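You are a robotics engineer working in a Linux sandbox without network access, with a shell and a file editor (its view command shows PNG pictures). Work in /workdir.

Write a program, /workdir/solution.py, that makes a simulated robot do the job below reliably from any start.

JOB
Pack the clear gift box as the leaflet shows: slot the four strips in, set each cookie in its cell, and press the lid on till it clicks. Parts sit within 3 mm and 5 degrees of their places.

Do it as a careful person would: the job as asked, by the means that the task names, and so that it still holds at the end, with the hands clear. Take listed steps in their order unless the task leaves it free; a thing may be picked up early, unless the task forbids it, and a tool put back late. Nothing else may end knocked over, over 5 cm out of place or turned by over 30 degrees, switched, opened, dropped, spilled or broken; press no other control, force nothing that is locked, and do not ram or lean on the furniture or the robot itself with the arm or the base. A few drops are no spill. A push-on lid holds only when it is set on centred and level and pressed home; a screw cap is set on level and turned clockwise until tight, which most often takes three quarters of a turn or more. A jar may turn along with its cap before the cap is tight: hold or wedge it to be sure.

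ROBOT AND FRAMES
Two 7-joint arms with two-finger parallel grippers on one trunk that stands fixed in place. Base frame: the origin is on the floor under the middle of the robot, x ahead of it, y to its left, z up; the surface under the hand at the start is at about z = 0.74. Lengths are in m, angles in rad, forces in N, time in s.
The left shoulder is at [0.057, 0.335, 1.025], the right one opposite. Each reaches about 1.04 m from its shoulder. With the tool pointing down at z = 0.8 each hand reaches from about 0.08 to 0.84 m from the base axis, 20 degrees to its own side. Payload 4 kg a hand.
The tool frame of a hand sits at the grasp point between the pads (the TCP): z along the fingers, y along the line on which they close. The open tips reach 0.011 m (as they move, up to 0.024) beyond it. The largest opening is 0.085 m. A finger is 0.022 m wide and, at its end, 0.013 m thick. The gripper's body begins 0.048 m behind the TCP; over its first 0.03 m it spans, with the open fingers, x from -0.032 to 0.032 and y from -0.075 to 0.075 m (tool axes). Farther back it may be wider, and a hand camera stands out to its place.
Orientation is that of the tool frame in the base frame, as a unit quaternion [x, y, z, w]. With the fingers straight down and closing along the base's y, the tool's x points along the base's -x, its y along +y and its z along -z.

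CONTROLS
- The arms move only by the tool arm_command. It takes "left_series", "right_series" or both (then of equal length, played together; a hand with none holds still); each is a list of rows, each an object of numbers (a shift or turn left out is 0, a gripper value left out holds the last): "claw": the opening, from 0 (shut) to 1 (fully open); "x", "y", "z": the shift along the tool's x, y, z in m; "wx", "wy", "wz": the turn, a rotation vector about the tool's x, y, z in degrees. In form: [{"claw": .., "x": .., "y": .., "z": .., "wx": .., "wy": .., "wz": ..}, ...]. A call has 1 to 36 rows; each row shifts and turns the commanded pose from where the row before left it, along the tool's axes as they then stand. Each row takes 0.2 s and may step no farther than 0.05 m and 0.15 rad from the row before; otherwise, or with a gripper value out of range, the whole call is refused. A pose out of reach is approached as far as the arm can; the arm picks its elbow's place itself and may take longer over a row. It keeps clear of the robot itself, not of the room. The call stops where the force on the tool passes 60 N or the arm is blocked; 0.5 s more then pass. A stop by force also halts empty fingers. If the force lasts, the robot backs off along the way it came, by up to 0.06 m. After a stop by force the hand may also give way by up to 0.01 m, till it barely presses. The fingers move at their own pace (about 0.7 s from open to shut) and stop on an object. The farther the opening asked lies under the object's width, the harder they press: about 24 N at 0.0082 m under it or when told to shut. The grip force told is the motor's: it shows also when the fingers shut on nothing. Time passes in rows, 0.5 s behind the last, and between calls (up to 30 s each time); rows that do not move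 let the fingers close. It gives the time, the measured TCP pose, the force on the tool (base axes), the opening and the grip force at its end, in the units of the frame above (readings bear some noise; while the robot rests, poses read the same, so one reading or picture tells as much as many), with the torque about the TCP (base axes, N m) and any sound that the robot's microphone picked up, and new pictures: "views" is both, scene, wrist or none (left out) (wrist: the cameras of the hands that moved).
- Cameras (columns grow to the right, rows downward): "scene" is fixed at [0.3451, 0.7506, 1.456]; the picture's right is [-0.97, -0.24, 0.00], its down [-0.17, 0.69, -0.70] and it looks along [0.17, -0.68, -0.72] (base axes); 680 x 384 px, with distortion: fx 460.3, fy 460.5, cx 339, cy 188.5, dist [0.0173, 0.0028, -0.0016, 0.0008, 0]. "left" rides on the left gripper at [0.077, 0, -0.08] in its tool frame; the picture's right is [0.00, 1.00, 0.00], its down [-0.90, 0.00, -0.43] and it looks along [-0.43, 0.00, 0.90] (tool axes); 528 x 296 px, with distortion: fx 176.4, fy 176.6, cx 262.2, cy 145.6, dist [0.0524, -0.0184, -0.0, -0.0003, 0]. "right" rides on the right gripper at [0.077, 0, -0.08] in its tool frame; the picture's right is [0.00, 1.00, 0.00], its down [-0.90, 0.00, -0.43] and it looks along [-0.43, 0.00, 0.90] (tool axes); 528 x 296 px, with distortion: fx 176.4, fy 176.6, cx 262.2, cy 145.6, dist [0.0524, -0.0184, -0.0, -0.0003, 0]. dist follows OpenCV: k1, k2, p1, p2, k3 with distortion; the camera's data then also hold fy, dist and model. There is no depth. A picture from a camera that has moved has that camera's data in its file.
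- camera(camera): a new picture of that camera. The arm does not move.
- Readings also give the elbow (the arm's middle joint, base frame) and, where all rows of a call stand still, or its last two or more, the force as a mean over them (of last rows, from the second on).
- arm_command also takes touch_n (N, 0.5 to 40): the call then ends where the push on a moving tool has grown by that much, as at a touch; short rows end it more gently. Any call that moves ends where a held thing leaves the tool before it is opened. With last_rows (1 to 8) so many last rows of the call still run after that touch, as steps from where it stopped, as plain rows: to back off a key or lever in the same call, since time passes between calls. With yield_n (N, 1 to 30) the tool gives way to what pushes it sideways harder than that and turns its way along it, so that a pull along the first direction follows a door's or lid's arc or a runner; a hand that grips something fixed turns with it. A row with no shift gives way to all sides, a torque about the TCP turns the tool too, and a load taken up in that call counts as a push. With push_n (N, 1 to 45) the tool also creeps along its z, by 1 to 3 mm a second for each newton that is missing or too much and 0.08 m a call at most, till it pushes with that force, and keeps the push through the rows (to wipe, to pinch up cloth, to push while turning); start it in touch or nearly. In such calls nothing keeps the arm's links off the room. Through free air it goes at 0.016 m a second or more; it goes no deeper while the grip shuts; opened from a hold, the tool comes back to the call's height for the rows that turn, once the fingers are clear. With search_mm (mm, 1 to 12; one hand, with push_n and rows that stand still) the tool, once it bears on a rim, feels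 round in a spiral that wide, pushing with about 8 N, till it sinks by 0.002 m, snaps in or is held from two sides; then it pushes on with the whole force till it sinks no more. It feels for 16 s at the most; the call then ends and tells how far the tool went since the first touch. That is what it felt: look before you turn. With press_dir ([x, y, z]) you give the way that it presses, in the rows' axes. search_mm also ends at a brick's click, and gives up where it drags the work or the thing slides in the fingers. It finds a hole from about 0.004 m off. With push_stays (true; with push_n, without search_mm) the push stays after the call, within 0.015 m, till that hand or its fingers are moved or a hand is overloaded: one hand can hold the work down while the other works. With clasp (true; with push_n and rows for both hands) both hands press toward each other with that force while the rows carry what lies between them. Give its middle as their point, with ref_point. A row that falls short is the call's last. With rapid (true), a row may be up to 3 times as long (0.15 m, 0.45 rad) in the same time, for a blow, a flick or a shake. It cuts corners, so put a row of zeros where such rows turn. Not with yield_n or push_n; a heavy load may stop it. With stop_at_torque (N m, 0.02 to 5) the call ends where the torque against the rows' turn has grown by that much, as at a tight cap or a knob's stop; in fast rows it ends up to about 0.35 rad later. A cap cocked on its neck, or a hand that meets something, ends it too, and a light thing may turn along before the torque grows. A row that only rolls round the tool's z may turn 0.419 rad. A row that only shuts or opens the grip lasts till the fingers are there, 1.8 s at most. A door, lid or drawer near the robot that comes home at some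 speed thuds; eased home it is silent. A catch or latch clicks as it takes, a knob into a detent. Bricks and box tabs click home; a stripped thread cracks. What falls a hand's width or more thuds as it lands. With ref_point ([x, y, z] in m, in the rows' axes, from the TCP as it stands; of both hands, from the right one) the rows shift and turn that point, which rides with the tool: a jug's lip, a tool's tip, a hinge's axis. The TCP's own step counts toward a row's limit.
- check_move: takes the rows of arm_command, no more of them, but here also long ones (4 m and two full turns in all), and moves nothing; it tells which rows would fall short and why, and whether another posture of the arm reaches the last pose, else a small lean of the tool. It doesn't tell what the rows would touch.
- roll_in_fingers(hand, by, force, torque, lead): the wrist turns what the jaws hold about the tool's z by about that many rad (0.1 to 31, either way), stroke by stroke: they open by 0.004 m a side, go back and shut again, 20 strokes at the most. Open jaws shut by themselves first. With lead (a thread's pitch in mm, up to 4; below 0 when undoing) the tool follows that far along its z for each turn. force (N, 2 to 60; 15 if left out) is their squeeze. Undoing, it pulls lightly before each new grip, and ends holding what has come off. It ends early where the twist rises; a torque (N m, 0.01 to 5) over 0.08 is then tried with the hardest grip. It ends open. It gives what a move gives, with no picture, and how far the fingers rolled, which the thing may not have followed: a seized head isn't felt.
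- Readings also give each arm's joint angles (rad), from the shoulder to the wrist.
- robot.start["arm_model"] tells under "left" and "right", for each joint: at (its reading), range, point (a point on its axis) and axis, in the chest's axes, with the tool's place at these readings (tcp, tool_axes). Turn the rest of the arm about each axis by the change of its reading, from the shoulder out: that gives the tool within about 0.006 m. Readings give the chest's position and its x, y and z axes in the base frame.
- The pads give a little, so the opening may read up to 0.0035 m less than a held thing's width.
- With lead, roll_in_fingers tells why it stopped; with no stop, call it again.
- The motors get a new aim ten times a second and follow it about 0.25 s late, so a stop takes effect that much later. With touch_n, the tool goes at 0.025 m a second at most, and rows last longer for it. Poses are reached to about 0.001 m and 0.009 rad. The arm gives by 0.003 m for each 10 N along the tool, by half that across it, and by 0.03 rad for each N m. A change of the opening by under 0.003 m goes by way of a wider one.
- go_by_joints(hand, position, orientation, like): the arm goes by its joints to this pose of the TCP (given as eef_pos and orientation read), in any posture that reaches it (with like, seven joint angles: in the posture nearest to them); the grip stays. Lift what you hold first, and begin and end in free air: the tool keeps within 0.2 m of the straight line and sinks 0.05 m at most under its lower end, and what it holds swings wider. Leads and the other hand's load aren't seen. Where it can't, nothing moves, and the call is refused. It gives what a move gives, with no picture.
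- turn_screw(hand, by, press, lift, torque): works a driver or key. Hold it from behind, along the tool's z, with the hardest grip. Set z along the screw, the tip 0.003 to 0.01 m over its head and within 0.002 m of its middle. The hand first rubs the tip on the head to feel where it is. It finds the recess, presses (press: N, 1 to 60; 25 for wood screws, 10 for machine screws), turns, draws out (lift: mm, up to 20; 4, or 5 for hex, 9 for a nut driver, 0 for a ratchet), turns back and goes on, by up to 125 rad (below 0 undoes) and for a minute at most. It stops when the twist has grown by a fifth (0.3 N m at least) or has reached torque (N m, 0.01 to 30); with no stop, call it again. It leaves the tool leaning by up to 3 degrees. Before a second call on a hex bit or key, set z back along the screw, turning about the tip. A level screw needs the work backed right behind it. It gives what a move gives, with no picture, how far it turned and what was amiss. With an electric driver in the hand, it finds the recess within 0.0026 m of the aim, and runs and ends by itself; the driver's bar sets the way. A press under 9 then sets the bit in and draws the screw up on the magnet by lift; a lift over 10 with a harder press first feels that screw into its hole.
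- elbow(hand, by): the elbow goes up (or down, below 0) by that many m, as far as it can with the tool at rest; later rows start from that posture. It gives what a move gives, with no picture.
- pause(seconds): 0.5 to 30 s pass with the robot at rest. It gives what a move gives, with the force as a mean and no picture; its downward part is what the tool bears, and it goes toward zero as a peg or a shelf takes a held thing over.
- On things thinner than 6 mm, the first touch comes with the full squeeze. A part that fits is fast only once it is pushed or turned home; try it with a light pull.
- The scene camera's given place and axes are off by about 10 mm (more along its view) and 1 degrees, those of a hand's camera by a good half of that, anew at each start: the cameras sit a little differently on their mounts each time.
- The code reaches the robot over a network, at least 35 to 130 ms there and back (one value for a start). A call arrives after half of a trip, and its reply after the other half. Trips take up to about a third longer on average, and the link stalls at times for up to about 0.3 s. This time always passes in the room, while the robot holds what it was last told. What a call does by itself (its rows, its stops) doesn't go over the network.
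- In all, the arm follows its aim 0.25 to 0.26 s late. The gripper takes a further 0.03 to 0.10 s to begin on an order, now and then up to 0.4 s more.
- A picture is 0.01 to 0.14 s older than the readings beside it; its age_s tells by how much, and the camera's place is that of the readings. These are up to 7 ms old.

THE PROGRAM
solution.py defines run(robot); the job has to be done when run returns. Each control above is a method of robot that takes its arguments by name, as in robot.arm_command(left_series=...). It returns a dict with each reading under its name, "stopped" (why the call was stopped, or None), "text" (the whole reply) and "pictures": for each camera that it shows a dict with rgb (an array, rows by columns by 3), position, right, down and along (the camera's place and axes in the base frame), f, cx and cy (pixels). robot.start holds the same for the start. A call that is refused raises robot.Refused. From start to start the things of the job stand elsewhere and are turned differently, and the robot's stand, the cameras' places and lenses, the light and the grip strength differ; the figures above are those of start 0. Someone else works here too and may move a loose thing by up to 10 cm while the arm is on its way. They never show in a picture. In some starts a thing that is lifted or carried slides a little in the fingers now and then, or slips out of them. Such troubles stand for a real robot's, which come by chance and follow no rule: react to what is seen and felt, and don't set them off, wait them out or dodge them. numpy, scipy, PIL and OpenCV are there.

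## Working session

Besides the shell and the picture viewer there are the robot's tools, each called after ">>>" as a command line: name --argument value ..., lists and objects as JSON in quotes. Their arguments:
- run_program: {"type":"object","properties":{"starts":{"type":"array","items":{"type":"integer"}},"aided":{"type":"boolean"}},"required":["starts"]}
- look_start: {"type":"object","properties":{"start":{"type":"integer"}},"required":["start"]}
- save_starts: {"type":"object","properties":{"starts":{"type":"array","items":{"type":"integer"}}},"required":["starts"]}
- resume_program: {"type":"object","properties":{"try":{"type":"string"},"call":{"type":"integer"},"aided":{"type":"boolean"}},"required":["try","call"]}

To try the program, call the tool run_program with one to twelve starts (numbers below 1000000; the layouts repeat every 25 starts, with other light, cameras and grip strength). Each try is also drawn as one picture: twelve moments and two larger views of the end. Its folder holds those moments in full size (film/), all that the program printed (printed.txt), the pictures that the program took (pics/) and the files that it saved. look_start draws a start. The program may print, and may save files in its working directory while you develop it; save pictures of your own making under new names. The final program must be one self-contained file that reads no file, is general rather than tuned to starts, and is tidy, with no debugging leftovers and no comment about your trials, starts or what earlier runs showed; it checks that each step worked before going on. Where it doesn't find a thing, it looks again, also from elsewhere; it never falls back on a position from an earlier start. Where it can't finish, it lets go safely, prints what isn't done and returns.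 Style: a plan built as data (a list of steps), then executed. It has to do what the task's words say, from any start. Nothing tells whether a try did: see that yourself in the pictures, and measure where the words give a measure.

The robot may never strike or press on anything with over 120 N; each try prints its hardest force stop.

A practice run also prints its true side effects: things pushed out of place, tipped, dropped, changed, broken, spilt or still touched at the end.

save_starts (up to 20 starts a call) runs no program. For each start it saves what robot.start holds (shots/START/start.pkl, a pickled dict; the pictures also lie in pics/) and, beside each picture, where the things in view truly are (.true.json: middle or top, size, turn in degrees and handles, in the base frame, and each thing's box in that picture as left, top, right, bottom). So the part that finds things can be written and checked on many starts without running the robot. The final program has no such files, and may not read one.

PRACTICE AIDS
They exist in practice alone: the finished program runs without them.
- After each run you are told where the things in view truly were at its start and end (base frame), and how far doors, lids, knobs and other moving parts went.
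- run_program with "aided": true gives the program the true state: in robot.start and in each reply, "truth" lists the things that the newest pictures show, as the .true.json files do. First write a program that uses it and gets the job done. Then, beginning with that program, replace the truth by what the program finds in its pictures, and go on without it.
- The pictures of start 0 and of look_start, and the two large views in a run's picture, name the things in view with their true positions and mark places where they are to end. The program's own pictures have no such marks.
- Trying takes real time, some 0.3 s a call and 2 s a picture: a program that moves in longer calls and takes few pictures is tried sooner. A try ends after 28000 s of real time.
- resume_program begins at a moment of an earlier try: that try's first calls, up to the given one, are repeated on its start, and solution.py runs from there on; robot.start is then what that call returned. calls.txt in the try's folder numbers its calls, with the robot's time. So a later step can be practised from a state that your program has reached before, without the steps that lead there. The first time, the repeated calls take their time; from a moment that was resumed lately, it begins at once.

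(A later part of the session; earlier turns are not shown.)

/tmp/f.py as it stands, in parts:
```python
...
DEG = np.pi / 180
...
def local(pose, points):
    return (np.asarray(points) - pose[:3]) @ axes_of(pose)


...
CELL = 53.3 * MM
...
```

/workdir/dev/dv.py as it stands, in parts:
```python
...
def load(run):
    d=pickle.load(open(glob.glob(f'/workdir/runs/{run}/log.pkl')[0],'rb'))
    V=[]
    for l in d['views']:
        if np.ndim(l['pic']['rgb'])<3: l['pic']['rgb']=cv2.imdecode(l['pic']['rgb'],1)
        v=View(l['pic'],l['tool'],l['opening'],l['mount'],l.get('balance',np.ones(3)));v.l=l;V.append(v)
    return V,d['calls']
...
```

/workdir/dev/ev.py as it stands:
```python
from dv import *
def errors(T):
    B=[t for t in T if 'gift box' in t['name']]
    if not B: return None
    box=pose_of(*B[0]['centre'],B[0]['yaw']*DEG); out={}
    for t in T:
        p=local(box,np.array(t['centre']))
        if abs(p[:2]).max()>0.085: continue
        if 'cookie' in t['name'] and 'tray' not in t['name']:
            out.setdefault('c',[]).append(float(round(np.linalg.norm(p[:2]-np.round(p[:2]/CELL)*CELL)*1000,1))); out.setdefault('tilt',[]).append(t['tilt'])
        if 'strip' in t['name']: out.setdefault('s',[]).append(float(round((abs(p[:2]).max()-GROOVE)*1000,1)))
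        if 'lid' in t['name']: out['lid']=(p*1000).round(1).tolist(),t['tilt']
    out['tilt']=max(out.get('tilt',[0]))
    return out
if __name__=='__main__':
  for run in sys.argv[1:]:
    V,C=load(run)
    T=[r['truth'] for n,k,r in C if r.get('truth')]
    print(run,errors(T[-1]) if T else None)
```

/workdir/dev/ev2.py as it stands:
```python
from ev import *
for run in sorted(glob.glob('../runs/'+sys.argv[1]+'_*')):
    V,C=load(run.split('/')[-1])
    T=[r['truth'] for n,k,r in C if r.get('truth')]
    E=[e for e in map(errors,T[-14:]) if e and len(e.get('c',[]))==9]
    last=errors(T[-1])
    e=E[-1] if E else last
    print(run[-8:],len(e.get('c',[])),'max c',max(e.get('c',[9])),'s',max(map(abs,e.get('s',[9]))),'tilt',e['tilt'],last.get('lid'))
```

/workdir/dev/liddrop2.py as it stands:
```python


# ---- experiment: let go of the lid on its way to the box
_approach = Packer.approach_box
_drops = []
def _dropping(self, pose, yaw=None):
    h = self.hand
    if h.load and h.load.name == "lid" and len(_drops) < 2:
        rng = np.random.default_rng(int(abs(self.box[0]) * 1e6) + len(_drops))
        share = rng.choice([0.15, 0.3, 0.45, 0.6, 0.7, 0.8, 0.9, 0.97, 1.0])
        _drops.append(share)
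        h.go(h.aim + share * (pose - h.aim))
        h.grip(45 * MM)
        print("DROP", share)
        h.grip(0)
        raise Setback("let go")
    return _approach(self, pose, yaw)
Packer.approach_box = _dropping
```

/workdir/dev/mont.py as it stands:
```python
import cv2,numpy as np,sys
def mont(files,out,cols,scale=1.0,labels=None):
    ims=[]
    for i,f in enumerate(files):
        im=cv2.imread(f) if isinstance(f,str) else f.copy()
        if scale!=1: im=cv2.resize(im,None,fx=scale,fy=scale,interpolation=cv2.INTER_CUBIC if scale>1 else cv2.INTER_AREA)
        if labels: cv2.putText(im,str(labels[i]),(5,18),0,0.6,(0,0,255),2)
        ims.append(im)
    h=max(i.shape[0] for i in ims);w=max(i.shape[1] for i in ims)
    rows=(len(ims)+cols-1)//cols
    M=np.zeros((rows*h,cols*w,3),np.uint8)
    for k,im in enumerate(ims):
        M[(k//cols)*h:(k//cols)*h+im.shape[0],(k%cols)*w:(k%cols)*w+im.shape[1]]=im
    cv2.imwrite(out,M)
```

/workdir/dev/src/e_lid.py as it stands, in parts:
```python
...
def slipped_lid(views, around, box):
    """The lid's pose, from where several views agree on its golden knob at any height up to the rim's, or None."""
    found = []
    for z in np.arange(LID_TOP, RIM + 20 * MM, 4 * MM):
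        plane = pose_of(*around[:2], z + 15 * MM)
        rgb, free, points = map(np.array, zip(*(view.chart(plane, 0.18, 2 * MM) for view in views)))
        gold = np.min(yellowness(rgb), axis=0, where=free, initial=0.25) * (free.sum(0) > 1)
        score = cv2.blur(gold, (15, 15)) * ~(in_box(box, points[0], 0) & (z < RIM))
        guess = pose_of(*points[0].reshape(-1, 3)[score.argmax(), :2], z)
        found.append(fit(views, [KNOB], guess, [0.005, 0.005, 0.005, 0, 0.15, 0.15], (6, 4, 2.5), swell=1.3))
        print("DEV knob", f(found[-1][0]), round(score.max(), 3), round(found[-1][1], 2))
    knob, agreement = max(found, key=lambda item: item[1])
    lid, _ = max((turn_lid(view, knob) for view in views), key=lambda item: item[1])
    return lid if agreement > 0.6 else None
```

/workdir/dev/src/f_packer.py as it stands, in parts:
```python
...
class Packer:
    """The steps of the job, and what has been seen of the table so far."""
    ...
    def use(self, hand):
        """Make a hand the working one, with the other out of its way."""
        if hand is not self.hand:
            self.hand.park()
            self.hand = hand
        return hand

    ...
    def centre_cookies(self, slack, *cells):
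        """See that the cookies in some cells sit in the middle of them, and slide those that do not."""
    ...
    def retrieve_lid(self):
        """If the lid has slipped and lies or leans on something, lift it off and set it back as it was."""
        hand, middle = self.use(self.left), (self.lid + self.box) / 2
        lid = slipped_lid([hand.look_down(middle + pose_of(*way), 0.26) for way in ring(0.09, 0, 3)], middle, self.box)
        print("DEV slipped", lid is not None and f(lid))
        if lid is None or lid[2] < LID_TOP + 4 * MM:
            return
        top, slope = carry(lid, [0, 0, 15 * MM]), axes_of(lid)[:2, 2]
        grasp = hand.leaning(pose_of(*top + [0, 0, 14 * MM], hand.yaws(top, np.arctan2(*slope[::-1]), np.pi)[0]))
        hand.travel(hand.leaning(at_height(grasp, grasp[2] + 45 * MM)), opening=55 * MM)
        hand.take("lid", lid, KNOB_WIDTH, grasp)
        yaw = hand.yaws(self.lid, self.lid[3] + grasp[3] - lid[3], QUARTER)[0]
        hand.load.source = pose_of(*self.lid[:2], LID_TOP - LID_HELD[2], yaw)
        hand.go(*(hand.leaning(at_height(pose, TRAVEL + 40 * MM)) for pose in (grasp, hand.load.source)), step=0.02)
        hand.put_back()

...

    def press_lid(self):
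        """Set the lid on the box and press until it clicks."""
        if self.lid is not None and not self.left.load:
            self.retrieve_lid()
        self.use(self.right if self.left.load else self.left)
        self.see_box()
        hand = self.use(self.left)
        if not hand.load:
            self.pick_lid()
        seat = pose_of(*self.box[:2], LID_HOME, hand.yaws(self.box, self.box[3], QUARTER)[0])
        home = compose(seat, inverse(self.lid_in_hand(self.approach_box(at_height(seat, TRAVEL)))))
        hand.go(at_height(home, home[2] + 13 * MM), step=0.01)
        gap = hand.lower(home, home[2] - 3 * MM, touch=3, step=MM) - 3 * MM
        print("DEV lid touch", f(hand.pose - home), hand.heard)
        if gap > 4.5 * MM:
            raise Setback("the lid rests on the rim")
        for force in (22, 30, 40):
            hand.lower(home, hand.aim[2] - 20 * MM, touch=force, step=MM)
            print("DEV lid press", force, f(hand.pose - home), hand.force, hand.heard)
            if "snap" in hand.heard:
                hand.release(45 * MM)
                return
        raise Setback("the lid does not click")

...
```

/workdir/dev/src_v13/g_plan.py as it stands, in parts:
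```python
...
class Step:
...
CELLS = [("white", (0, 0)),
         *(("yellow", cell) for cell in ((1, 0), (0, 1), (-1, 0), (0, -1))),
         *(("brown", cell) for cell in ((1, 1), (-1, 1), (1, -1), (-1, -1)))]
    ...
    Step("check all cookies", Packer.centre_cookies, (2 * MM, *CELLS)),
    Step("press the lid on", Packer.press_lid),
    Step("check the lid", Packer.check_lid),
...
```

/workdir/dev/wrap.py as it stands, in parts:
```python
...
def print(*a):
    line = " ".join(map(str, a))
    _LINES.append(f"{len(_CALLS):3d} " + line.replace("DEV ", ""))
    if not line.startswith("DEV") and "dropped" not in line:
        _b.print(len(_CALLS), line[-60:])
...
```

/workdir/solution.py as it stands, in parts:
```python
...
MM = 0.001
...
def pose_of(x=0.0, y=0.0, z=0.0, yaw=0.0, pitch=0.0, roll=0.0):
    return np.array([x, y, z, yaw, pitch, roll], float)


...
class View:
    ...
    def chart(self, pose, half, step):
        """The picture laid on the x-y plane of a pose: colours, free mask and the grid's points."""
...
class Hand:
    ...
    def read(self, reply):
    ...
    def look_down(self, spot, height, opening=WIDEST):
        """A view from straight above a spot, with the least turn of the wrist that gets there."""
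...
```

View /workdir/dev/m1.png

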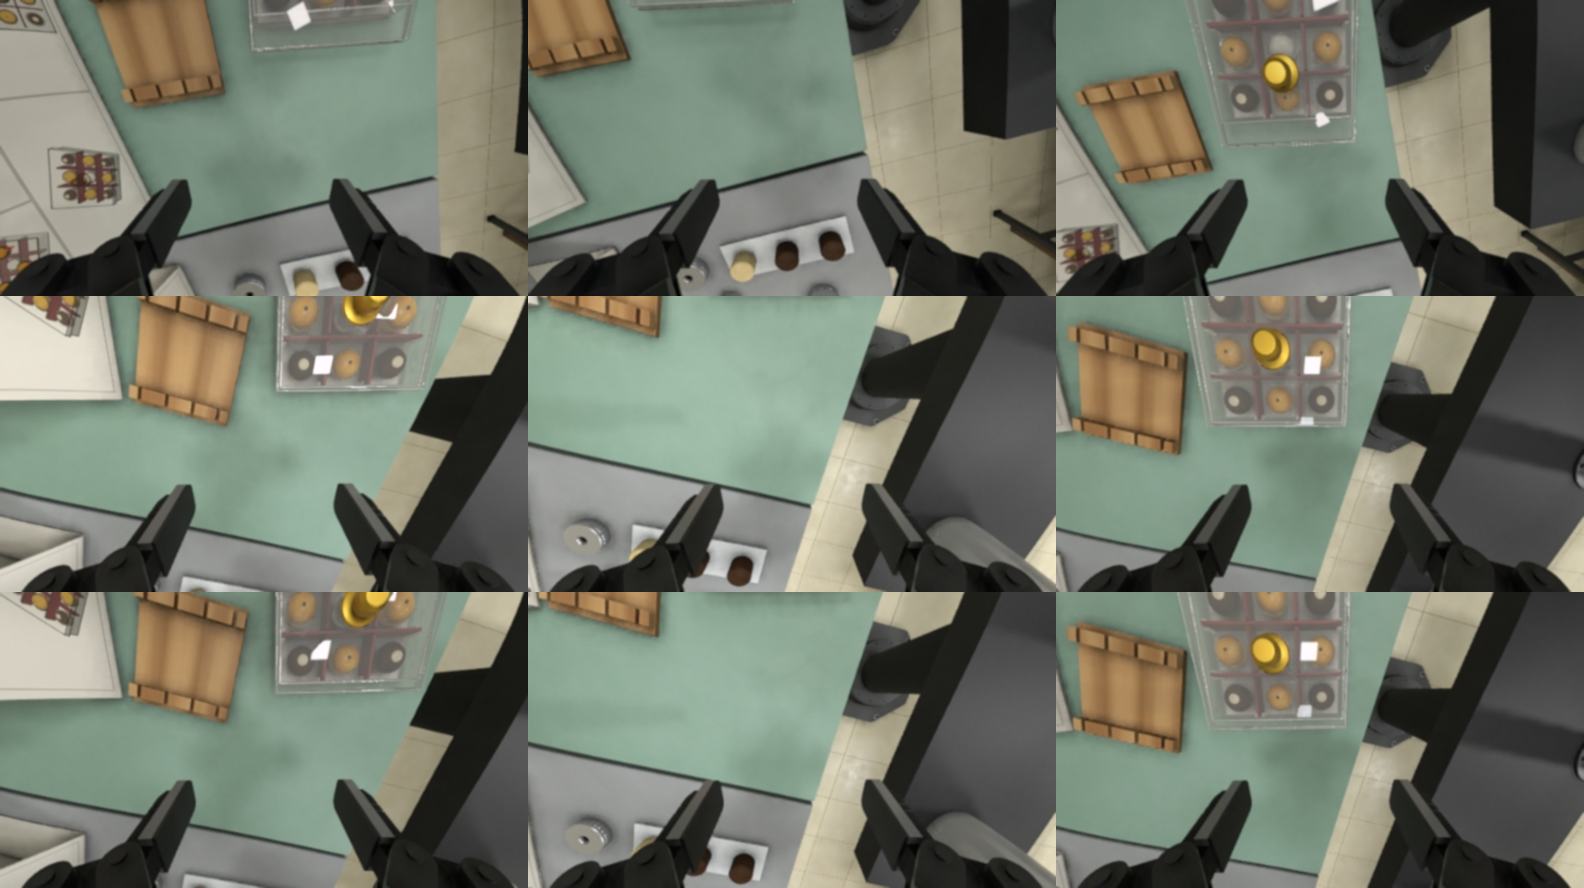

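```bash
cd /workdir/dev; python - <<'EOF'
p='src/f_packer.py'; t=open(p).read()
a=t.index('        hand, middle = self.use(self.left), (self.lid'); b=t.index('        print("DEV slipped"')
t=t[:a]+'''        hand, path = self.use(self.left), np.linspace(self.lid, self.box, 3)
        views = [hand.look_down(place + pose_of(x), 0.26) for place in path for x in (-0.06, 0.06)]
        lid = slipped_lid(views, path[1], self.box)
'''+t[b:]
t=t.replace("pose_of(*top + [0, 0, 14 * MM], hand.yaws","pose_of(*top + [0, 0, 19 * MM], hand.yaws")
open(p,'w').write(t)
p='src/e_lid.py'; t=open(p).read()
t=t.replace("view.chart(plane, 0.18, 2 * MM)","view.chart(plane, 0.2, 2 * MM)")
open(p,'w').write(t)
EOF
sed -i 's/rng.choice(\[0.15, 0.3, 0.45, 0.6, 0.7, 0.8, 0.9, 0.97, 1.0\])/rng.choice([0.05, 0.25, 0.45, 0.6, 0.7, 0.8, 0.85, 0.9, 0.97, 1.0])/' liddrop2.py
cat src/*.py liddrop2.py wrap.py > ../solution.py; python -c "import ast;ast.parse(open('../solution.py').read())"
```

```text
(no output)
```

>>> run_program --starts '[290,292,297,298,299,300,301,302]' --aided true

```text
start 290: the program ran to its end; ended at 726 s after 340 calls; force stops 0; side effects: none; picture: runs/058_start290/film.png
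truly, at the start (base frame, m): clear gift box middle [0.466, 0.102, 0.758], turned -102.0 degrees; red divider strip middle [0.627, 0.154, 0.76], turned -96.0 degrees; red divider strip middle [0.66, 0.15, 0.76], turned -96.0 degrees; red divider strip middle [0.692, 0.147, 0.76], turned -96.0 degrees; red divider strip middle [0.725, 0.144, 0.76], turned -96.0 degrees; white sugar cookie middle [0.542, -0.24, 0.753], turned 144.0 degrees; yellow pineapple cookie middle [0.377, -0.109, 0.753], turned 114.0 degrees; yellow pineapple cookie middle [0.534, -0.132, 0.757], turned -76.0 degrees; yellow pineapple cookie middle [0.471, -0.106, 0.757], turned 40.0 degrees; yellow pineapple cookie middle [0.787, -0.221, 0.753], turned 96.0 degrees; brown cocoa cookie middle [0.44, -0.232, 0.753], turned -53.0 degrees; brown cocoa cookie middle [0.79, -0.087, 0.753], turned 113.0 degrees; brown cocoa cookie middle [0.605, -0.25, 0.753], turned 94.0 degrees; brown cocoa cookie middle [0.664, 0.025, 0.753], turned 145.0 degrees; clear square lid middle [0.5, 0.369, 0.76], turned 145.0 degrees; blue grooved ring middle [0.533, -0.331, 0.765], turned -90.0 degrees
truly, at the end (base frame, m): clear gift box middle [0.461, 0.108, 0.758], turned -102.0 degrees; red divider strip middle [0.435, 0.113, 0.756], turned -102.0 degrees; red divider strip middle [0.487, 0.102, 0.756], turned -102.0 degrees; red divider strip middle [0.467, 0.134, 0.756], turned -12.0 degrees; red divider strip middle [0.456, 0.082, 0.756], turned -12.0 degrees; white sugar cookie middle [0.462, 0.106, 0.757], turned 148.0 degrees; yellow pineapple cookie middle [0.515, 0.095, 0.757], turned 117.0 degrees; yellow pineapple cookie middle [0.41, 0.117, 0.757], turned -48.0 degrees; yellow pineapple cookie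 middle [0.472, 0.159, 0.757], turned -34.0 degrees; yellow pineapple cookie middle [0.45, 0.056, 0.757], turned 95.0 degrees; brown cocoa cookie middle [0.421, 0.17, 0.757], turned -55.0 degrees; brown cocoa cookie middle [0.503, 0.044, 0.757], turned 116.0 degrees; brown cocoa cookie middle [0.525, 0.149, 0.757], turned 90.0 degrees; brown cocoa cookie middle [0.397, 0.065, 0.757], turned 153.0 degrees; clear square lid middle [0.461, 0.108, 0.787], turned 168.0 degrees; green dotted ring middle [0.447, -0.503, 0.765], turned -90.0 degrees
274 DROP 0.05
275 press the lid on: let go
299 DROP 0.8
300 press the lid on: let go
340 The box is packed and shut.

start 292: the program ran to its end; ended at 766 s after 353 calls; force stops 0; side effects: none; picture: runs/058_start292/film.png
truly, at the start (base frame, m): clear gift box middle [0.548, 0.077, 0.758], turned 177.0 degrees; red divider strip middle [0.675, 0.171, 0.76], turned -86.0 degrees; red divider strip middle [0.708, 0.173, 0.76], turned -86.0 degrees; red divider strip middle [0.741, 0.176, 0.76], turned -86.0 degrees; red divider strip middle [0.774, 0.178, 0.76], turned -86.0 degrees; white sugar cookie middle [0.495, -0.192, 0.757], turned -77.0 degrees; yellow pineapple cookie middle [0.611, -0.119, 0.757], turned 19.0 degrees; yellow pineapple cookie middle [0.417, -0.198, 0.753], turned 86.0 degrees; yellow pineapple cookie middle [0.666, -0.289, 0.753], turned 88.0 degrees; yellow pineapple cookie middle [0.509, -0.295, 0.753], turned 90.0 degrees; brown cocoa cookie middle [0.607, -0.193, 0.757], turned -32.0 degrees; brown cocoa cookie middle [0.829, -0.21, 0.753], turned 157.0 degrees; brown cocoa cookie middle [0.774, 0.015, 0.753], turned -33.0 degrees; brown cocoa cookie middle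 [0.675, -0.035, 0.753], turned -21.0 degrees; clear square lid middle [0.526, 0.294, 0.76], turned -120.0 degrees; wooden strip rack middle [0.724, 0.174, 0.749], turned -86.0 degrees
truly, at the end (base frame, m): clear gift box middle [0.553, 0.076, 0.758], turned 177.0 degrees; red divider strip middle [0.526, 0.078, 0.756], turned -93.0 degrees; red divider strip middle [0.579, 0.074, 0.756], turned -93.0 degrees; red divider strip middle [0.554, 0.102, 0.756], turned -3.0 degrees; red divider strip middle [0.551, 0.05, 0.756], turned -3.0 degrees; white sugar cookie middle [0.553, 0.076, 0.757], turned -81.0 degrees; yellow pineapple cookie middle [0.55, 0.022, 0.757], turned 22.0 degrees; yellow pineapple cookie middle [0.556, 0.128, 0.757], turned 1.0 degrees; yellow pineapple cookie middle [0.499, 0.081, 0.757], turned 88.0 degrees; yellow pineapple cookie middle [0.605, 0.074, 0.757], turned 130.0 degrees; brown cocoa cookie middle [0.503, 0.134, 0.757], turned -29.0 degrees; brown cocoa cookie middle [0.496, 0.025, 0.757], turned 164.0 degrees; brown cocoa cookie middle [0.601, 0.019, 0.757], turned -33.0 degrees; brown cocoa cookie middle [0.61, 0.125, 0.757], turned -20.0 degrees; clear square lid middle [0.553, 0.076, 0.787], turned -93.0 degrees; wooden strip rack middle [0.725, 0.175, 0.749], turned -87.0 degrees
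278 DROP 0.97
279 press the lid on: let go
312 DROP 0.7
313 press the lid on: let go
353 The box is packed and shut.

start 297: the program ran to its end; ended at 1040 s after 444 calls; force stops 0; side effects: none; picture: runs/058_start297/film.png
truly, at the start (base frame, m): clear gift box middle [0.44, -0.021, 0.758], turned -165.0 degrees; red divider strip middle [0.567, 0.073, 0.76], turned -90.0 degrees; red divider strip middle [0.6, 0.073, 0.76], turned -90.0 degrees; red divider strip middle [0.633, 0.073, 0.76], turned -90.0 degrees; red divider strip middle [0.666, 0.073, 0.76], turned -90.0 degrees; white sugar cookie middle [0.636, -0.216, 0.757], turned 135.0 degrees; yellow pineapple cookie middle [0.401, -0.318, 0.753], turned 129.0 degrees; yellow pineapple cookie middle [0.382, -0.232, 0.757], turned 106.0 degrees; yellow pineapple cookie middle [0.558, -0.245, 0.757], turned -55.0 degrees; yellow pineapple cookie middle [0.735, -0.327, 0.753], turned 23.0 degrees; brown cocoa cookie middle [0.32, -0.292, 0.753], turned -167.0 degrees; brown cocoa cookie middle [0.654, -0.332, 0.753], turned -43.0 degrees; brown cocoa cookie middle [0.497, -0.213, 0.757], turned -79.0 degrees; brown cocoa cookie middle [0.521, -0.339, 0.753], turned 99.0 degrees; clear square lid middle [0.41, 0.194, 0.76], turned -96.0 degrees; blue grooved ring middle [0.483, -0.431, 0.765], turned -90.0 degrees
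truly, at the end (base frame, m): clear gift box middle [0.44, -0.021, 0.758], turned -166.0 degrees; red divider strip middle [0.415, -0.028, 0.756], turned -76.0 degrees; red divider strip middle [0.466, -0.015, 0.756], turned -76.0 degrees; red divider strip middle [0.434, 0.004, 0.756], turned -166.0 degrees; red divider strip middle [0.447, -0.047, 0.756], turned -166.0 degrees; yellow pineapple cookie middle [0.388, -0.034, 0.757], turned 90.0 degrees; yellow pineapple cookie middle [0.453, -0.072, 0.757], turned 168.0 degrees; yellow pineapple cookie middle [0.427, 0.031, 0.757], turned -56.0 degrees; yellow pineapple cookie middle [0.492, -0.009, 0.757], turned 6.0 degrees; brown cocoa cookie middle [0.375, 0.017, 0.757], turned -167.0 degrees; brown cocoa cookie middle [0.479, 0.044, 0.757], turned -50.0 degrees; brown cocoa cookie middle [0.504, -0.06, 0.757], turned -75.0 degrees; brown cocoa cookie middle [0.401, -0.086, 0.757], turned 98.0 degrees; clear square lid middle [0.44, -0.021, 0.787], turned -76.0 degrees; yellow fluted disc middle [0.397, -0.431, 0.761], turned -90.0 degrees; yellow fluted disc middle [0.397, -0.517, 0.761], turned -90.0 degrees
50 ng left the tool; the commanded pose is now the measured one
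378 DROP 0.05
379 press the lid on: let go
403 DROP 0.7
404 press the lid on: let go
444 The box is packed and shut.

start 298: the program ran to its end; ended at 730 s after 341 calls; force stops 0; side effects: none; picture: runs/058_start298/film.png
truly, at the start (base frame, m): 
truly, at the end (base frame, m): clear gift box middle [0.417, 0.122, 0.758], turned -94.0 degrees; red divider strip middle [0.391, 0.124, 0.756], turned -94.0 degrees; red divider strip middle [0.444, 0.121, 0.756], turned -94.0 degrees; red divider strip middle [0.419, 0.149, 0.756], turned 176.0 degrees; red divider strip middle [0.415, 0.096, 0.756], turned 176.0 degrees; white sugar cookie middle [0.418, 0.122, 0.757], turned -89.0 degrees; yellow pineapple cookie middle [0.471, 0.12, 0.757], turned 158.0 degrees; yellow pineapple cookie middle [0.363, 0.127, 0.757], turned -25.0 degrees; yellow pineapple cookie middle [0.421, 0.176, 0.757], turned -145.0 degrees; yellow pineapple cookie middle [0.414, 0.069, 0.757], turned 151.0 degrees; brown cocoa cookie middle [0.473, 0.174, 0.757], turned 25.0 degrees; brown cocoa cookie middle [0.368, 0.179, 0.757], turned -54.0 degrees; brown cocoa cookie middle [0.466, 0.066, 0.757], turned -105.0 degrees; brown cocoa cookie middle [0.361, 0.073, 0.757], turned -21.0 degrees; clear square lid middle [0.417, 0.122, 0.787], turned 177.0 degrees; green dotted ring middle [0.397, -0.453, 0.765], turned -90.0 degrees
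266 DROP 0.45
267 press the lid on: let go
300 DROP 0.6
301 press the lid on: let go
341 The box is packed and shut.

start 299: the program ran to its end; ended at 767 s after 361 calls; force stops 0; side effects: none; picture: runs/058_start299/film.png
truly, at the start (base frame, m): 
truly, at the end (base frame, m): clear gift box middle [0.469, 0.068, 0.758], turned -98.0 degrees; red divider strip middle [0.495, 0.064, 0.756], turned -98.0 degrees; red divider strip middle [0.443, 0.071, 0.756], turned -98.0 degrees; red divider strip middle [0.472, 0.094, 0.756], turned 172.0 degrees; red divider strip middle [0.466, 0.041, 0.756], turned 172.0 degrees; yellow pineapple cookie middle [0.46, 0.015, 0.757], turned 141.0 degrees; yellow pineapple cookie middle [0.416, 0.075, 0.757], turned -151.0 degrees; yellow pineapple cookie middle [0.475, 0.12, 0.757], turned -163.0 degrees; yellow pineapple cookie middle [0.52, 0.061, 0.757], turned 83.0 degrees; brown cocoa cookie middle [0.408, 0.022, 0.757], turned 78.0 degrees; brown cocoa cookie middle [0.515, 0.008, 0.757], turned -104.0 degrees; brown cocoa cookie middle [0.423, 0.128, 0.757], turned 89.0 degrees; brown cocoa cookie middle [0.528, 0.113, 0.757], turned -25.0 degrees; clear square lid middle [0.469, 0.068, 0.787], turned -98.0 degrees; yellow fluted disc middle [0.447, -0.467, 0.761], turned -90.0 degrees; yellow fluted disc middle [0.447, -0.381, 0.761], turned -90.0 degrees
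284 DROP 0.45
285 press the lid on: let go
320 DROP 0.45
321 press the lid on: let go
361 The box is packed and shut.

start 300: the program ran to its end; ended at 834 s after 379 calls; force stops 0; side effects: none; picture: runs/058_start300/film.png
truly, at the start (base frame, m): clear gift box middle [0.453, 0.119, 0.758], turned -87.0 degrees; red divider strip middle [0.632, 0.225, 0.76], turned -72.0 degrees; red divider strip middle [0.664, 0.235, 0.76], turned -72.0 degrees; red divider strip middle [0.695, 0.245, 0.76], turned -72.0 degrees; red divider strip middle [0.727, 0.255, 0.76], turned -72.0 degrees; white sugar cookie middle [0.371, -0.147, 0.753], turned -7.0 degrees; yellow pineapple cookie middle [0.556, -0.184, 0.753], turned 94.0 degrees; yellow pineapple cookie middle [0.568, -0.008, 0.757], turned -157.0 degrees; yellow pineapple cookie middle [0.686, 0.074, 0.753], turned -41.0 degrees; yellow pineapple cookie middle [0.622, 0.092, 0.753], turned 75.0 degrees; brown cocoa cookie middle [0.447, -0.039, 0.757], turned 90.0 degrees; brown cocoa cookie middle [0.435, -0.188, 0.753], turned -86.0 degrees; brown cocoa cookie middle [0.692, -0.021, 0.757], turned 144.0 degrees; brown cocoa cookie middle [0.78, -0.119, 0.753], turned -171.0 degrees; clear square lid middle [0.495, 0.342, 0.76], turned 2.0 degrees; yellow fluted disc middle [0.447, -0.281, 0.761], turned -90.0 degrees
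truly, at the end (base frame, m): clear gift box middle [0.452, 0.12, 0.758], turned -87.0 degrees; red divider strip middle [0.425, 0.119, 0.756], turned -87.0 degrees; red divider strip middle [0.478, 0.121, 0.756], turned -87.0 degrees; red divider strip middle [0.451, 0.147, 0.756], turned 3.0 degrees; red divider strip middle [0.453, 0.094, 0.756], turned 3.0 degrees; white sugar cookie middle [0.453, 0.12, 0.757], turned -5.0 degrees; yellow pineapple cookie middle [0.449, 0.173, 0.757], turned 70.0 degrees; yellow pineapple cookie middle [0.504, 0.123, 0.757], turned -152.0 degrees; yellow pineapple cookie middle [0.399, 0.117, 0.757], turned -51.0 degrees; yellow pineapple cookie middle [0.455, 0.067, 0.757], turned 125.0 degrees; brown cocoa cookie middle [0.4, 0.065, 0.757], turned 85.0 degrees; brown cocoa cookie middle [0.397, 0.17, 0.757], turned -82.0 degrees; brown cocoa cookie middle [0.503, 0.177, 0.757], turned 138.0 degrees; brown cocoa cookie middle [0.508, 0.069, 0.757], turned -173.0 degrees; clear square lid middle [0.452, 0.12, 0.787], turned 3.0 degrees; green dotted ring middle [0.447, -0.453, 0.765], turned -90.0 degrees
284 DROP 0.85
285 press the lid on: let go
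318 DROP 1.0
319 press the lid on: let go
347 press the lid on: the lid is no longer where it was seen
379 The box is packed and shut.

start 301: the program ran to its end; ended at 774 s after 350 calls; force stops 0; side effects: none; picture: runs/058_start301/film.png
truly, at the start (base frame, m): clear gift box middle [0.358, -0.011, 0.758], turned -90.0 degrees; red divider strip middle [0.521, 0.102, 0.76], turned -76.0 degrees; red divider strip middle [0.553, 0.11, 0.76], turned -76.0 degrees; red divider strip middle [0.585, 0.118, 0.76], turned -76.0 degrees; red divider strip middle [0.617, 0.127, 0.76], turned -76.0 degrees; white sugar cookie middle [0.499, -0.011, 0.753], turned 19.0 degrees; yellow pineapple cookie middle [0.565, -0.187, 0.757], turned -25.0 degrees; yellow pineapple cookie middle [0.381, -0.21, 0.757], turned 165.0 degrees; yellow pineapple cookie middle [0.329, -0.327, 0.753], turned -138.0 degrees; yellow pineapple cookie middle [0.452, -0.181, 0.757], turned -130.0 degrees; brown cocoa cookie middle [0.264, -0.259, 0.753], turned 110.0 degrees; brown cocoa cookie middle [0.725, -0.28, 0.753], turned -175.0 degrees; brown cocoa cookie middle [0.512, -0.331, 0.753], turned 151.0 degrees; brown cocoa cookie middle [0.636, -0.327, 0.753], turned -167.0 degrees; clear square lid middle [0.361, 0.188, 0.76], turned -96.0 degrees; long cookie tray middle [0.458, -0.207, 0.744], turned -90.0 degrees
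truly, at the end (base frame, m): clear gift box middle [0.359, -0.01, 0.758], turned -91.0 degrees; red divider strip middle [0.332, -0.01, 0.756], turned -91.0 degrees; red divider strip middle [0.385, -0.011, 0.756], turned -91.0 degrees; red divider strip middle [0.359, 0.016, 0.756], turned -1.0 degrees; red divider strip middle [0.358, -0.037, 0.756], turned -1.0 degrees; white sugar cookie middle [0.359, -0.01, 0.757], turned 17.0 degrees; yellow pineapple cookie middle [0.359, -0.063, 0.757], turned 100.0 degrees; yellow pineapple cookie middle [0.359, 0.044, 0.757], turned 102.0 degrees; yellow pineapple cookie middle [0.305, -0.008, 0.757], turned -164.0 degrees; yellow pineapple cookie middle [0.413, -0.011, 0.757], turned -77.0 degrees; brown cocoa cookie middle [0.413, 0.042, 0.757], turned 111.0 degrees; brown cocoa cookie middle [0.411, -0.064, 0.757], turned -171.0 degrees; brown cocoa cookie middle [0.306, 0.043, 0.757], turned 157.0 degrees; brown cocoa cookie middle [0.304, -0.063, 0.757], turned -162.0 degrees; clear square lid middle [0.359, -0.01, 0.787], turned -91.0 degrees; yellow fluted disc middle [0.347, -0.431, 0.761], turned -90.0 degrees
284 DROP 1.0
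285 press the lid on: let go
318 DROP 0.05
319 press the lid on: let go
350 The box is packed and shut.

start 302: the program ran to its end; ended at 731 s after 339 calls; force stops 0; side effects: none; picture: runs/058_start302/film.png
truly, at the start (base frame, m): clear gift box middle [0.426, 0.082, 0.758], turned -98.0 degrees; red divider strip middle [0.557, 0.163, 0.76], turned -98.0 degrees; red divider strip middle [0.59, 0.158, 0.76], turned -98.0 degrees; red divider strip middle [0.623, 0.154, 0.76], turned -98.0 degrees; red divider strip middle [0.655, 0.15, 0.76], turned -98.0 degrees; white sugar cookie middle [0.494, -0.134, 0.757], turned -116.0 degrees; yellow pineapple cookie middle [0.553, 0.038, 0.753], turned -177.0 degrees; yellow pineapple cookie middle [0.372, -0.233, 0.753], turned 81.0 degrees; yellow pineapple cookie middle [0.768, -0.179, 0.753], turned -115.0 degrees; yellow pineapple cookie middle [0.549, -0.234, 0.753], turned -146.0 degrees; brown cocoa cookie middle [0.368, -0.091, 0.757], turned 46.0 degrees; brown cocoa cookie middle [0.415, -0.153, 0.757], turned 81.0 degrees; brown cocoa cookie middle [0.635, -0.248, 0.753], turned -65.0 degrees; brown cocoa cookie middle [0.651, 0.015, 0.753], turned -38.0 degrees; clear square lid middle [0.419, 0.302, 0.76], turned 5.0 degrees; blue grooved ring middle [0.483, -0.331, 0.765], turned -90.0 degrees
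truly, at the end (base frame, m): clear gift box middle [0.427, 0.081, 0.758], turned -98.0 degrees; red divider strip middle [0.401, 0.085, 0.756], turned -98.0 degrees; red divider strip middle [0.453, 0.077, 0.756], turned -98.0 degrees; red divider strip middle [0.43, 0.107, 0.756], turned 172.0 degrees; red divider strip middle [0.423, 0.055, 0.756], turned 172.0 degrees; white sugar cookie middle [0.427, 0.082, 0.757], turned -121.0 degrees; yellow pineapple cookie middle [0.374, 0.089, 0.757], turned -173.0 degrees; yellow pineapple cookie middle [0.479, 0.074, 0.757], turned 34.0 degrees; yellow pineapple cookie middle [0.421, 0.029, 0.757], turned -60.0 degrees; yellow pineapple cookie middle [0.434, 0.134, 0.757], turned -59.0 degrees; brown cocoa cookie middle [0.382, 0.141, 0.757], turned 42.0 degrees; brown cocoa cookie middle [0.366, 0.036, 0.757], turned 75.0 degrees; brown cocoa cookie middle [0.472, 0.022, 0.757], turned -63.0 degrees; brown cocoa cookie middle [0.487, 0.127, 0.757], turned -33.0 degrees; clear square lid middle [0.427, 0.081, 0.787], turned -8.0 degrees; green dotted ring middle [0.397, -0.503, 0.765], turned -90.0 degrees
264 DROP 0.6
265 press the lid on: let go
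298 DROP 0.8
299 press the lid on: let go
339 The box is packed and shut.
```

```bash
cd /workdir/dev; python ev2.py 058 | cut -c1-200; python - <<'EOF'
from dv import *
for run in ('058_start290','058_start300','058_start292'):
    V,C=load(run); print(run)
    last=None
    for i,(n,k,r) in enumerate(C):
        if i<255: continue
        T=r.get('truth') or []
        b=[t for t in T if 'gift box' in t['name']]; w=[t for t in T if 'cookie' in t['name'] and 'tray' not in t['name']]
        if b and w:
            box=pose_of(*b[0]['centre'],b[0]['yaw']*DEG)
            e=[local(box,t['centre'])[:2] for t in w]; e=np.array([(x-np.round(x/CELL)*CELL)*1000 for x in e])
            s=(tuple(b[0]['centre']),b[0]['yaw'])
            if s!=last: print(i+1,s,len(w),e.mean(0).round(1),np.linalg.norm(e,axis=1).max().round(1))
            last=s
EOF
sed -n '/ 318 DROP\|^318 DROP/,$p' ../runs/058_start300/dev.txt | grep -v " knob " | cut -c1-150
```

```text
start290 9 max c 2.7 s 0.1 tilt 0 ([0.0, 0.0, 29.0], 0)
start292 9 max c 2.6 s 0.6 tilt 0 ([0.0, 0.0, 29.0], 0)
start297 9 max c 0.9 s 0.9 tilt 0 ([0.0, 0.0, 29.0], 0)
start298 9 max c 2.7 s 0.5 tilt 0 ([0.0, 0.0, 29.0], 0)
start299 9 max c 1.8 s 0.6 tilt 0 ([0.0, 0.0, 29.0], 0)
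start300 9 max c 1.9 s 0.6 tilt 0 ([0.0, 0.0, 29.0], 0)
start301 9 max c 1.4 s 0.6 tilt 0 ([0.0, 0.0, 29.0], 0)
start302 9 max c 1.6 s 0.4 tilt 0 ([0.0, 0.0, 29.0], 0)
058_start290
256 ((0.466, 0.103, 0.758), -102.0) 9 [0.3 0.6] 2.1
300 ((0.464, 0.103, 0.758), -102.0) 9 [ 0. -0.] 2.0
317 ((0.464, 0.107, 0.758), -102.0) 9 [0.9 1. ] 2.7
335 ((0.461, 0.108, 0.758), -102.0) 9 [1.2 0.6] 2.7
058_start300
256 ((0.453, 0.12, 0.758), -87.0) 9 [ 0.1 -1.8] 14.4
335 ((0.452, 0.12, 0.758), -87.0) 9 [0.2 0.2] 1.6
058_start292
256 ((0.55, 0.077, 0.758), 177.0) 9 [-0.3 -0.7] 2.5
279 ((0.549, 0.077, 0.758), 177.0) 9 [-0.1 -0.6] 2.2
280 ((0.552, 0.077, 0.758), 177.0) 9 [ 0.6 -0.1] 2.6
296 ((0.551, 0.077, 0.758), 177.0) 9 [-0.1 -0.1] 2.2
313 ((0.552, 0.077, 0.758), 177.0) 9 [ 0.3 -0.1] 2.6
314 ((0.552, 0.077, 0.758), 176.0) 9 [ 0.  -0.1] 1.7
348 ((0.552, 0.076, 0.758), 177.0) 9 [-0.1 -0.3] 2.2
349 ((0.553, 0.076, 0.758), 177.0) 9 [0.4 0. ] 2.6
318 DROP 1.0
319 press the lid on: let go
332 slipped [452.  119.3 777.8   3.    0.5   1.1]
335 grip lid [  0.4  -0.2 -33.9 -64.8   0.5   1.2] 0.027 [0.3 0.4 0.9]
343 box [-0.8 -0.1  0.  -0.6] 0.95 0.95 0.95
347 lid [494.9 341.2 752.   94.5  -0.    0. ] [0. 0.] 0.0
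347 press the lid on: the lid is no longer where it was seen
361 slipped [436.  374.7 751.    4.5  -1.8  -1. ]
363 box [ 0.3 -0.   0.   1. ] 0.97 0.97 0.97
367 lid [435.2 375.  752.   94.8  -0.    0. ] [ 0.  -1.3] 0.77
369 grip lid [  0.1   0.  -29.1   0.   -0.    0. ] 0.0268 [0.5 0.  0. ]
372 stands [-0.6  1.2  0.1] 0.89
372 held [ -0.1   0.  -29.4   0.2   0.3  -0. ] 0.9
374 lid touch [-0.1  0.2  1.4  0.1  0.2 -0.1] 
375 HEARD snap
375 lid press 22 [-0.   0.2 -0.   0.1  0.2 -0.2] [-1.4  1.   0.8] snap
377 done press the lid on
379 shut [0.1 0.9] 1.0
379 done check the lid
379 The box is packed and shut.
```

```bash
cd /workdir/dev; python - <<'EOF'
p='src/f_packer.py'; t=open(p).read()
t=t.replace('''    def press_lid(self):
        """Set the lid on the box and press until it clicks."""
        if self.lid is not None and not self.left.load:
            self.retrieve_lid()
''','''    def press_lid(self, slack, *cells):
        """Set the lid on the box and press until it clicks; after it has slipped, check the cookies afresh."""
        if self.lid is not None and not self.left.load:
            self.retrieve_lid()
            self.centre_cookies(slack, *cells)
''')
open(p,'w').write(t)
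p='src/g_plan.py'; t=open(p).read()
t=t.replace('''Step("press the lid on", Packer.press_lid),''','''Step("press the lid on", Packer.press_lid, (2 * MM, *CELLS)),''')
open(p,'w').write(t)
EOF
cat src/*.py liddrop2.py wrap.py > ../solution.py; python mkfinal.py final_v14.py; diff final_v13.py final_v14.py; cp -r src src_v14
```

```text
undefined set()
never read {None, '_', '__init__'}
unused in top_edge {'eye'}
unused in top_and_ends {'eye'}
unused in lid_edge {'eye'}
1482 lines; over 120: 0 max 120
936a937,951
> def slipped_lid(views, around, box):
>     """The lid's pose, from where several views agree on its golden knob at any height up to the rim's, or None."""
>     found = []
>     for z in np.arange(LID_TOP, RIM + 20 * MM, 4 * MM):
>         plane = pose_of(*around[:2], z + 15 * MM)
>         rgb, free, points = map(np.array, zip(*(view.chart(plane, 0.2, 2 * MM) for view in views)))
>         gold = np.min(yellowness(rgb), axis=0, where=free, initial=0.25) * (free.sum(0) > 1)
>         score = cv2.blur(gold, (15, 15)) * ~(in_box(box, points[0], 0) & (z < RIM))
>         guess = pose_of(*points[0].reshape(-1, 3)[score.argmax(), :2], z)
>         found.append(fit(views, [KNOB], guess, [0.005, 0.005, 0.005, 0, 0.15, 0.15], (6, 4, 2.5), swell=1.3))
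>     knob, agreement = max(found, key=lambda item: item[1])
>     lid, _ = max((turn_lid(view, knob) for view in views), key=lambda item: item[1])
>     return lid if agreement > 0.6 else None
> 
> 
954a970
>         self.lid = None
1359a1376
>         self.lid = lid
1361a1379,1394
>     def retrieve_lid(self):
>         """If the lid has slipped and lies or leans on something, lift it off and set it back as it was."""
>         hand, path = self.use(self.left), np.linspace(self.lid, self.box, 3)
>         views = [hand.look_down(place + pose_of(x), 0.26) for place in path for x in (-0.06, 0.06)]
>         lid = slipped_lid(views, path[1], self.box)
>         if lid is None or lid[2] < LID_TOP + 4 * MM:
>             return
>         top, slope = carry(lid, [0, 0, 15 * MM]), axes_of(lid)[:2, 2]
>         grasp = hand.leaning(pose_of(*top + [0, 0, 19 * MM], hand.yaws(top, np.arctan2(*slope[::-1]), np.pi)[0]))
>         hand.travel(hand.leaning(at_height(grasp, grasp[2] + 45 * MM)), opening=55 * MM)
>         hand.take("lid", lid, KNOB_WIDTH, grasp)
>         yaw = hand.yaws(self.lid, self.lid[3] + grasp[3] - lid[3], QUARTER)[0]
>         hand.load.source = pose_of(*self.lid[:2], LID_TOP - LID_HELD[2], yaw)
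>         hand.go(*(hand.leaning(at_height(pose, TRAVEL + 40 * MM)) for pose in (grasp, hand.load.source)), step=0.02)
>         hand.put_back()
> 
1366,1367c1399,1403
<     def press_lid(self):
<         """Set the lid on the box and press until it clicks."""
---
>     def press_lid(self, slack, *cells):
>         """Set the lid on the box and press until it clicks; after it has slipped, check the cookies afresh."""
>         if self.lid is not None and not self.left.load:
>             self.retrieve_lid()
>             self.centre_cookies(slack, *cells)
1421c1457
<     Step("press the lid on", Packer.press_lid),
---
>     Step("press the lid on", Packer.press_lid, (2 * MM, *CELLS)),
```

>>> run_program --starts '[290,303,304,305]' --aided true

```text
start 290: the program ran to its end; ended at 826 s after 383 calls; force stops 0; side effects: none; picture: runs/059_start290/film.png
truly, at the start (base frame, m): clear gift box middle [0.466, 0.102, 0.758], turned -102.0 degrees; red divider strip middle [0.627, 0.154, 0.76], turned -96.0 degrees; red divider strip middle [0.66, 0.15, 0.76], turned -96.0 degrees; red divider strip middle [0.692, 0.147, 0.76], turned -96.0 degrees; red divider strip middle [0.725, 0.144, 0.76], turned -96.0 degrees; white sugar cookie middle [0.542, -0.24, 0.753], turned 144.0 degrees; yellow pineapple cookie middle [0.377, -0.109, 0.753], turned 114.0 degrees; yellow pineapple cookie middle [0.534, -0.132, 0.757], turned -76.0 degrees; yellow pineapple cookie middle [0.471, -0.106, 0.757], turned 40.0 degrees; yellow pineapple cookie middle [0.787, -0.221, 0.753], turned 96.0 degrees; brown cocoa cookie middle [0.44, -0.232, 0.753], turned -53.0 degrees; brown cocoa cookie middle [0.79, -0.087, 0.753], turned 113.0 degrees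; brown cocoa cookie middle [0.605, -0.25, 0.753], turned 94.0 degrees; brown cocoa cookie middle [0.664, 0.025, 0.753], turned 145.0 degrees; clear square lid middle [0.5, 0.369, 0.76], turned 145.0 degrees; blue grooved ring middle [0.533, -0.331, 0.765], turned -90.0 degrees
truly, at the end (base frame, m): clear gift box middle [0.465, 0.103, 0.758], turned -102.0 degrees; red divider strip middle [0.439, 0.108, 0.756], turned -102.0 degrees; red divider strip middle [0.491, 0.097, 0.756], turned -102.0 degrees; red divider strip middle [0.471, 0.129, 0.756], turned -12.0 degrees; red divider strip middle [0.46, 0.077, 0.756], turned -12.0 degrees; white sugar cookie middle [0.465, 0.102, 0.757], turned 149.0 degrees; yellow pineapple cookie middle [0.477, 0.155, 0.757], turned 41.0 degrees; yellow pineapple cookie middle [0.414, 0.115, 0.757], turned -138.0 degrees; yellow pineapple cookie middle [0.518, 0.091, 0.757], turned 75.0 degrees; yellow pineapple cookie middle [0.454, 0.051, 0.757], turned 94.0 degrees; brown cocoa cookie middle [0.505, 0.039, 0.757], turned -45.0 degrees; brown cocoa cookie middle [0.527, 0.143, 0.757], turned 115.0 degrees; brown cocoa cookie middle [0.402, 0.062, 0.757], turned 100.0 degrees; brown cocoa cookie middle [0.424, 0.166, 0.757], turned 153.0 degrees; clear square lid middle [0.465, 0.103, 0.787], turned 168.0 degrees; green dotted ring middle [0.447, -0.503, 0.765], turned -90.0 degrees
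236 ell (-1, 1): the brown cookie is no longer where it was seen
294 DROP 0.8
295 press the lid on: let go
338 DROP 0.85
339 press the lid on: let go
383 The box is packed and shut.

start 303: the program ran to its end; ended at 827 s after 380 calls; force stops 0; side effects: none; picture: runs/059_start303/film.png
truly, at the start (base frame, m): 
truly, at the end (base frame, m): clear gift box middle [0.529, 0.084, 0.758], turned -100.0 degrees; red divider strip middle [0.503, 0.089, 0.756], turned -100.0 degrees; red divider strip middle [0.555, 0.079, 0.756], turned -100.0 degrees; red divider strip middle [0.534, 0.11, 0.756], turned -10.0 degrees; red divider strip middle [0.525, 0.058, 0.756], turned -10.0 degrees; white sugar cookie middle [0.529, 0.083, 0.757], turned 174.0 degrees; yellow pineapple cookie middle [0.582, 0.075, 0.757], turned -40.0 degrees; yellow pineapple cookie middle [0.52, 0.031, 0.757], turned -75.0 degrees; yellow pineapple cookie middle [0.54, 0.136, 0.757], turned -135.0 degrees; yellow pineapple cookie middle [0.477, 0.094, 0.757], turned -92.0 degrees; brown cocoa cookie middle [0.487, 0.146, 0.757], turned 115.0 degrees; brown cocoa cookie middle [0.467, 0.041, 0.757], turned -158.0 degrees; brown cocoa cookie middle [0.572, 0.022, 0.757], turned 85.0 degrees; brown cocoa cookie middle [0.59, 0.126, 0.757], turned 16.0 degrees; clear square lid middle [0.529, 0.084, 0.787], turned -11.0 degrees; green dotted ring middle [0.497, -0.503, 0.765], turned -90.0 degrees
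304 DROP 0.45
305 press the lid on: let go
346 DROP 0.05
347 press the lid on: let go
380 The box is packed and shut.

start 304: the program ran to its end; ended at 775 s after 358 calls; force stops 0; side effects: none; picture: runs/059_start304/film.png
truly, at the start (base frame, m): clear gift box middle [0.373, 0.056, 0.758], turned -113.0 degrees; red divider strip middle [0.528, 0.182, 0.76], turned -108.0 degrees; red divider strip middle [0.56, 0.172, 0.76], turned -108.0 degrees; red divider strip middle [0.591, 0.162, 0.76], turned -108.0 degrees; red divider strip middle [0.623, 0.152, 0.76], turned -108.0 degrees; white sugar cookie middle [0.262, -0.09, 0.753], turned -108.0 degrees; yellow pineapple cookie middle [0.548, -0.202, 0.757], turned 31.0 degrees; yellow pineapple cookie middle [0.462, -0.18, 0.757], turned 98.0 degrees; yellow pineapple cookie middle [0.725, -0.189, 0.753], turned 96.0 degrees; yellow pineapple cookie middle [0.577, 0.019, 0.753], turned 135.0 degrees; brown cocoa cookie middle [0.395, -0.122, 0.757], turned 66.0 degrees; brown cocoa cookie middle [0.346, -0.273, 0.753], turned 109.0 degrees; brown cocoa cookie middle [0.65, -0.012, 0.753], turned 125.0 degrees; brown cocoa cookie middle [0.437, -0.272, 0.753], turned -68.0 degrees; clear square lid middle [0.38, 0.274, 0.76], turned 175.0 degrees; long cookie tray middle [0.458, -0.157, 0.744], turned -90.0 degrees
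truly, at the end (base frame, m): clear gift box middle [0.373, 0.059, 0.758], turned -114.0 degrees; red divider strip middle [0.348, 0.07, 0.756], turned -114.0 degrees; red divider strip middle [0.397, 0.049, 0.756], turned -114.0 degrees; red divider strip middle [0.383, 0.083, 0.756], turned -23.0 degrees; red divider strip middle [0.362, 0.035, 0.756], turned -24.0 degrees; yellow pineapple cookie middle [0.324, 0.081, 0.757], turned 30.0 degrees; yellow pineapple cookie middle [0.421, 0.038, 0.757], turned 116.0 degrees; yellow pineapple cookie middle [0.351, 0.01, 0.757], turned 141.0 degrees; yellow pineapple cookie middle [0.394, 0.109, 0.757], turned 13.0 degrees; brown cocoa cookie middle [0.344, 0.13, 0.757], turned 71.0 degrees; brown cocoa cookie middle [0.401, -0.009, 0.757], turned 110.0 degrees; brown cocoa cookie middle [0.303, 0.032, 0.757], turned 125.0 degrees; brown cocoa cookie middle [0.443, 0.087, 0.757], turned -65.0 degrees; clear square lid middle [0.373, 0.059, 0.787], turned 157.0 degrees; yellow fluted disc middle [0.347, -0.467, 0.761], turned -90.0 degrees; yellow fluted disc middle [0.433, -0.467, 0.761], turned -90.0 degrees
170 ll (-1, 0): the yellow cookie is no longer where it was seen
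279 DROP 0.6
280 press the lid on: let go
315 DROP 0.25
316 press the lid on: let go
358 The box is packed and shut.

start 305: the program ran to its end; ended at 751 s after 353 calls; force stops 0; side effects: none; picture: runs/059_start305/film.png
truly, at the start (base frame, m): 
truly, at the end (base frame, m): clear gift box middle [0.354, 0.076, 0.758], turned -93.0 degrees; red divider strip middle [0.328, 0.077, 0.756], turned -92.0 degrees; red divider strip middle [0.381, 0.075, 0.756], turned -92.0 degrees; red divider strip middle [0.355, 0.103, 0.756], turned 177.0 degrees; red divider strip middle [0.353, 0.05, 0.756], turned 177.0 degrees; yellow pineapple cookie middle [0.408, 0.075, 0.757], turned 134.0 degrees; yellow pineapple cookie middle [0.301, 0.079, 0.757], turned -78.0 degrees; yellow pineapple cookie middle [0.357, 0.13, 0.757], turned -39.0 degrees; yellow pineapple cookie middle [0.352, 0.023, 0.757], turned 69.0 degrees; brown cocoa cookie middle [0.408, 0.128, 0.757], turned 106.0 degrees; brown cocoa cookie middle [0.302, 0.133, 0.757], turned -146.0 degrees; brown cocoa cookie middle [0.297, 0.027, 0.757], turned 12.0 degrees; brown cocoa cookie middle [0.404, 0.02, 0.757], turned 111.0 degrees; clear square lid middle [0.354, 0.076, 0.787], turned -93.0 degrees; green dotted ring middle [0.347, -0.503, 0.765], turned -90.0 degrees; yellow fluted disc middle [0.347, -0.417, 0.761], turned -90.0 degrees
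283 DROP 0.85
284 press the lid on: let go
319 DROP 0.05
320 press the lid on: let go
353 The box is packed and shut.
```

```bash
cd /workdir/dev; python ev2.py 059 | cut -c1-120; python mkfinal.py; cmp final_v14.py ../solution.py && echo same; grep -n -i "DEV\|truth\|open(\|pickle\|debug\|trial" ../solution.py; ls ../runs | sed 's/.*start//' | sort -n | uniq | awk '$1>=530 && $1<1000' | tr '\n' ' '
```

```text
start290 9 max c 1.6 s 0.1 tilt 0 ([0.0, 0.0, 29.0], 0)
start303 9 max c 1.8 s 0.3 tilt 0 ([0.0, 0.0, 29.0], 0)
start304 9 max c 2.6 s 0.7 tilt 0 ([0.0, 0.0, 29.0], 0)
start305 9 max c 2.6 s 0.6 tilt 0 ([0.0, 0.0, 29.0], 0)
undefined set()
never read {None, '__init__', '_'}
unused in top_edge {'eye'}
unused in top_and_ends {'eye'}
unused in lid_edge {'eye'}
1482 lines; over 120: 0 max 120
same
530 531 532 533 534 535 
```

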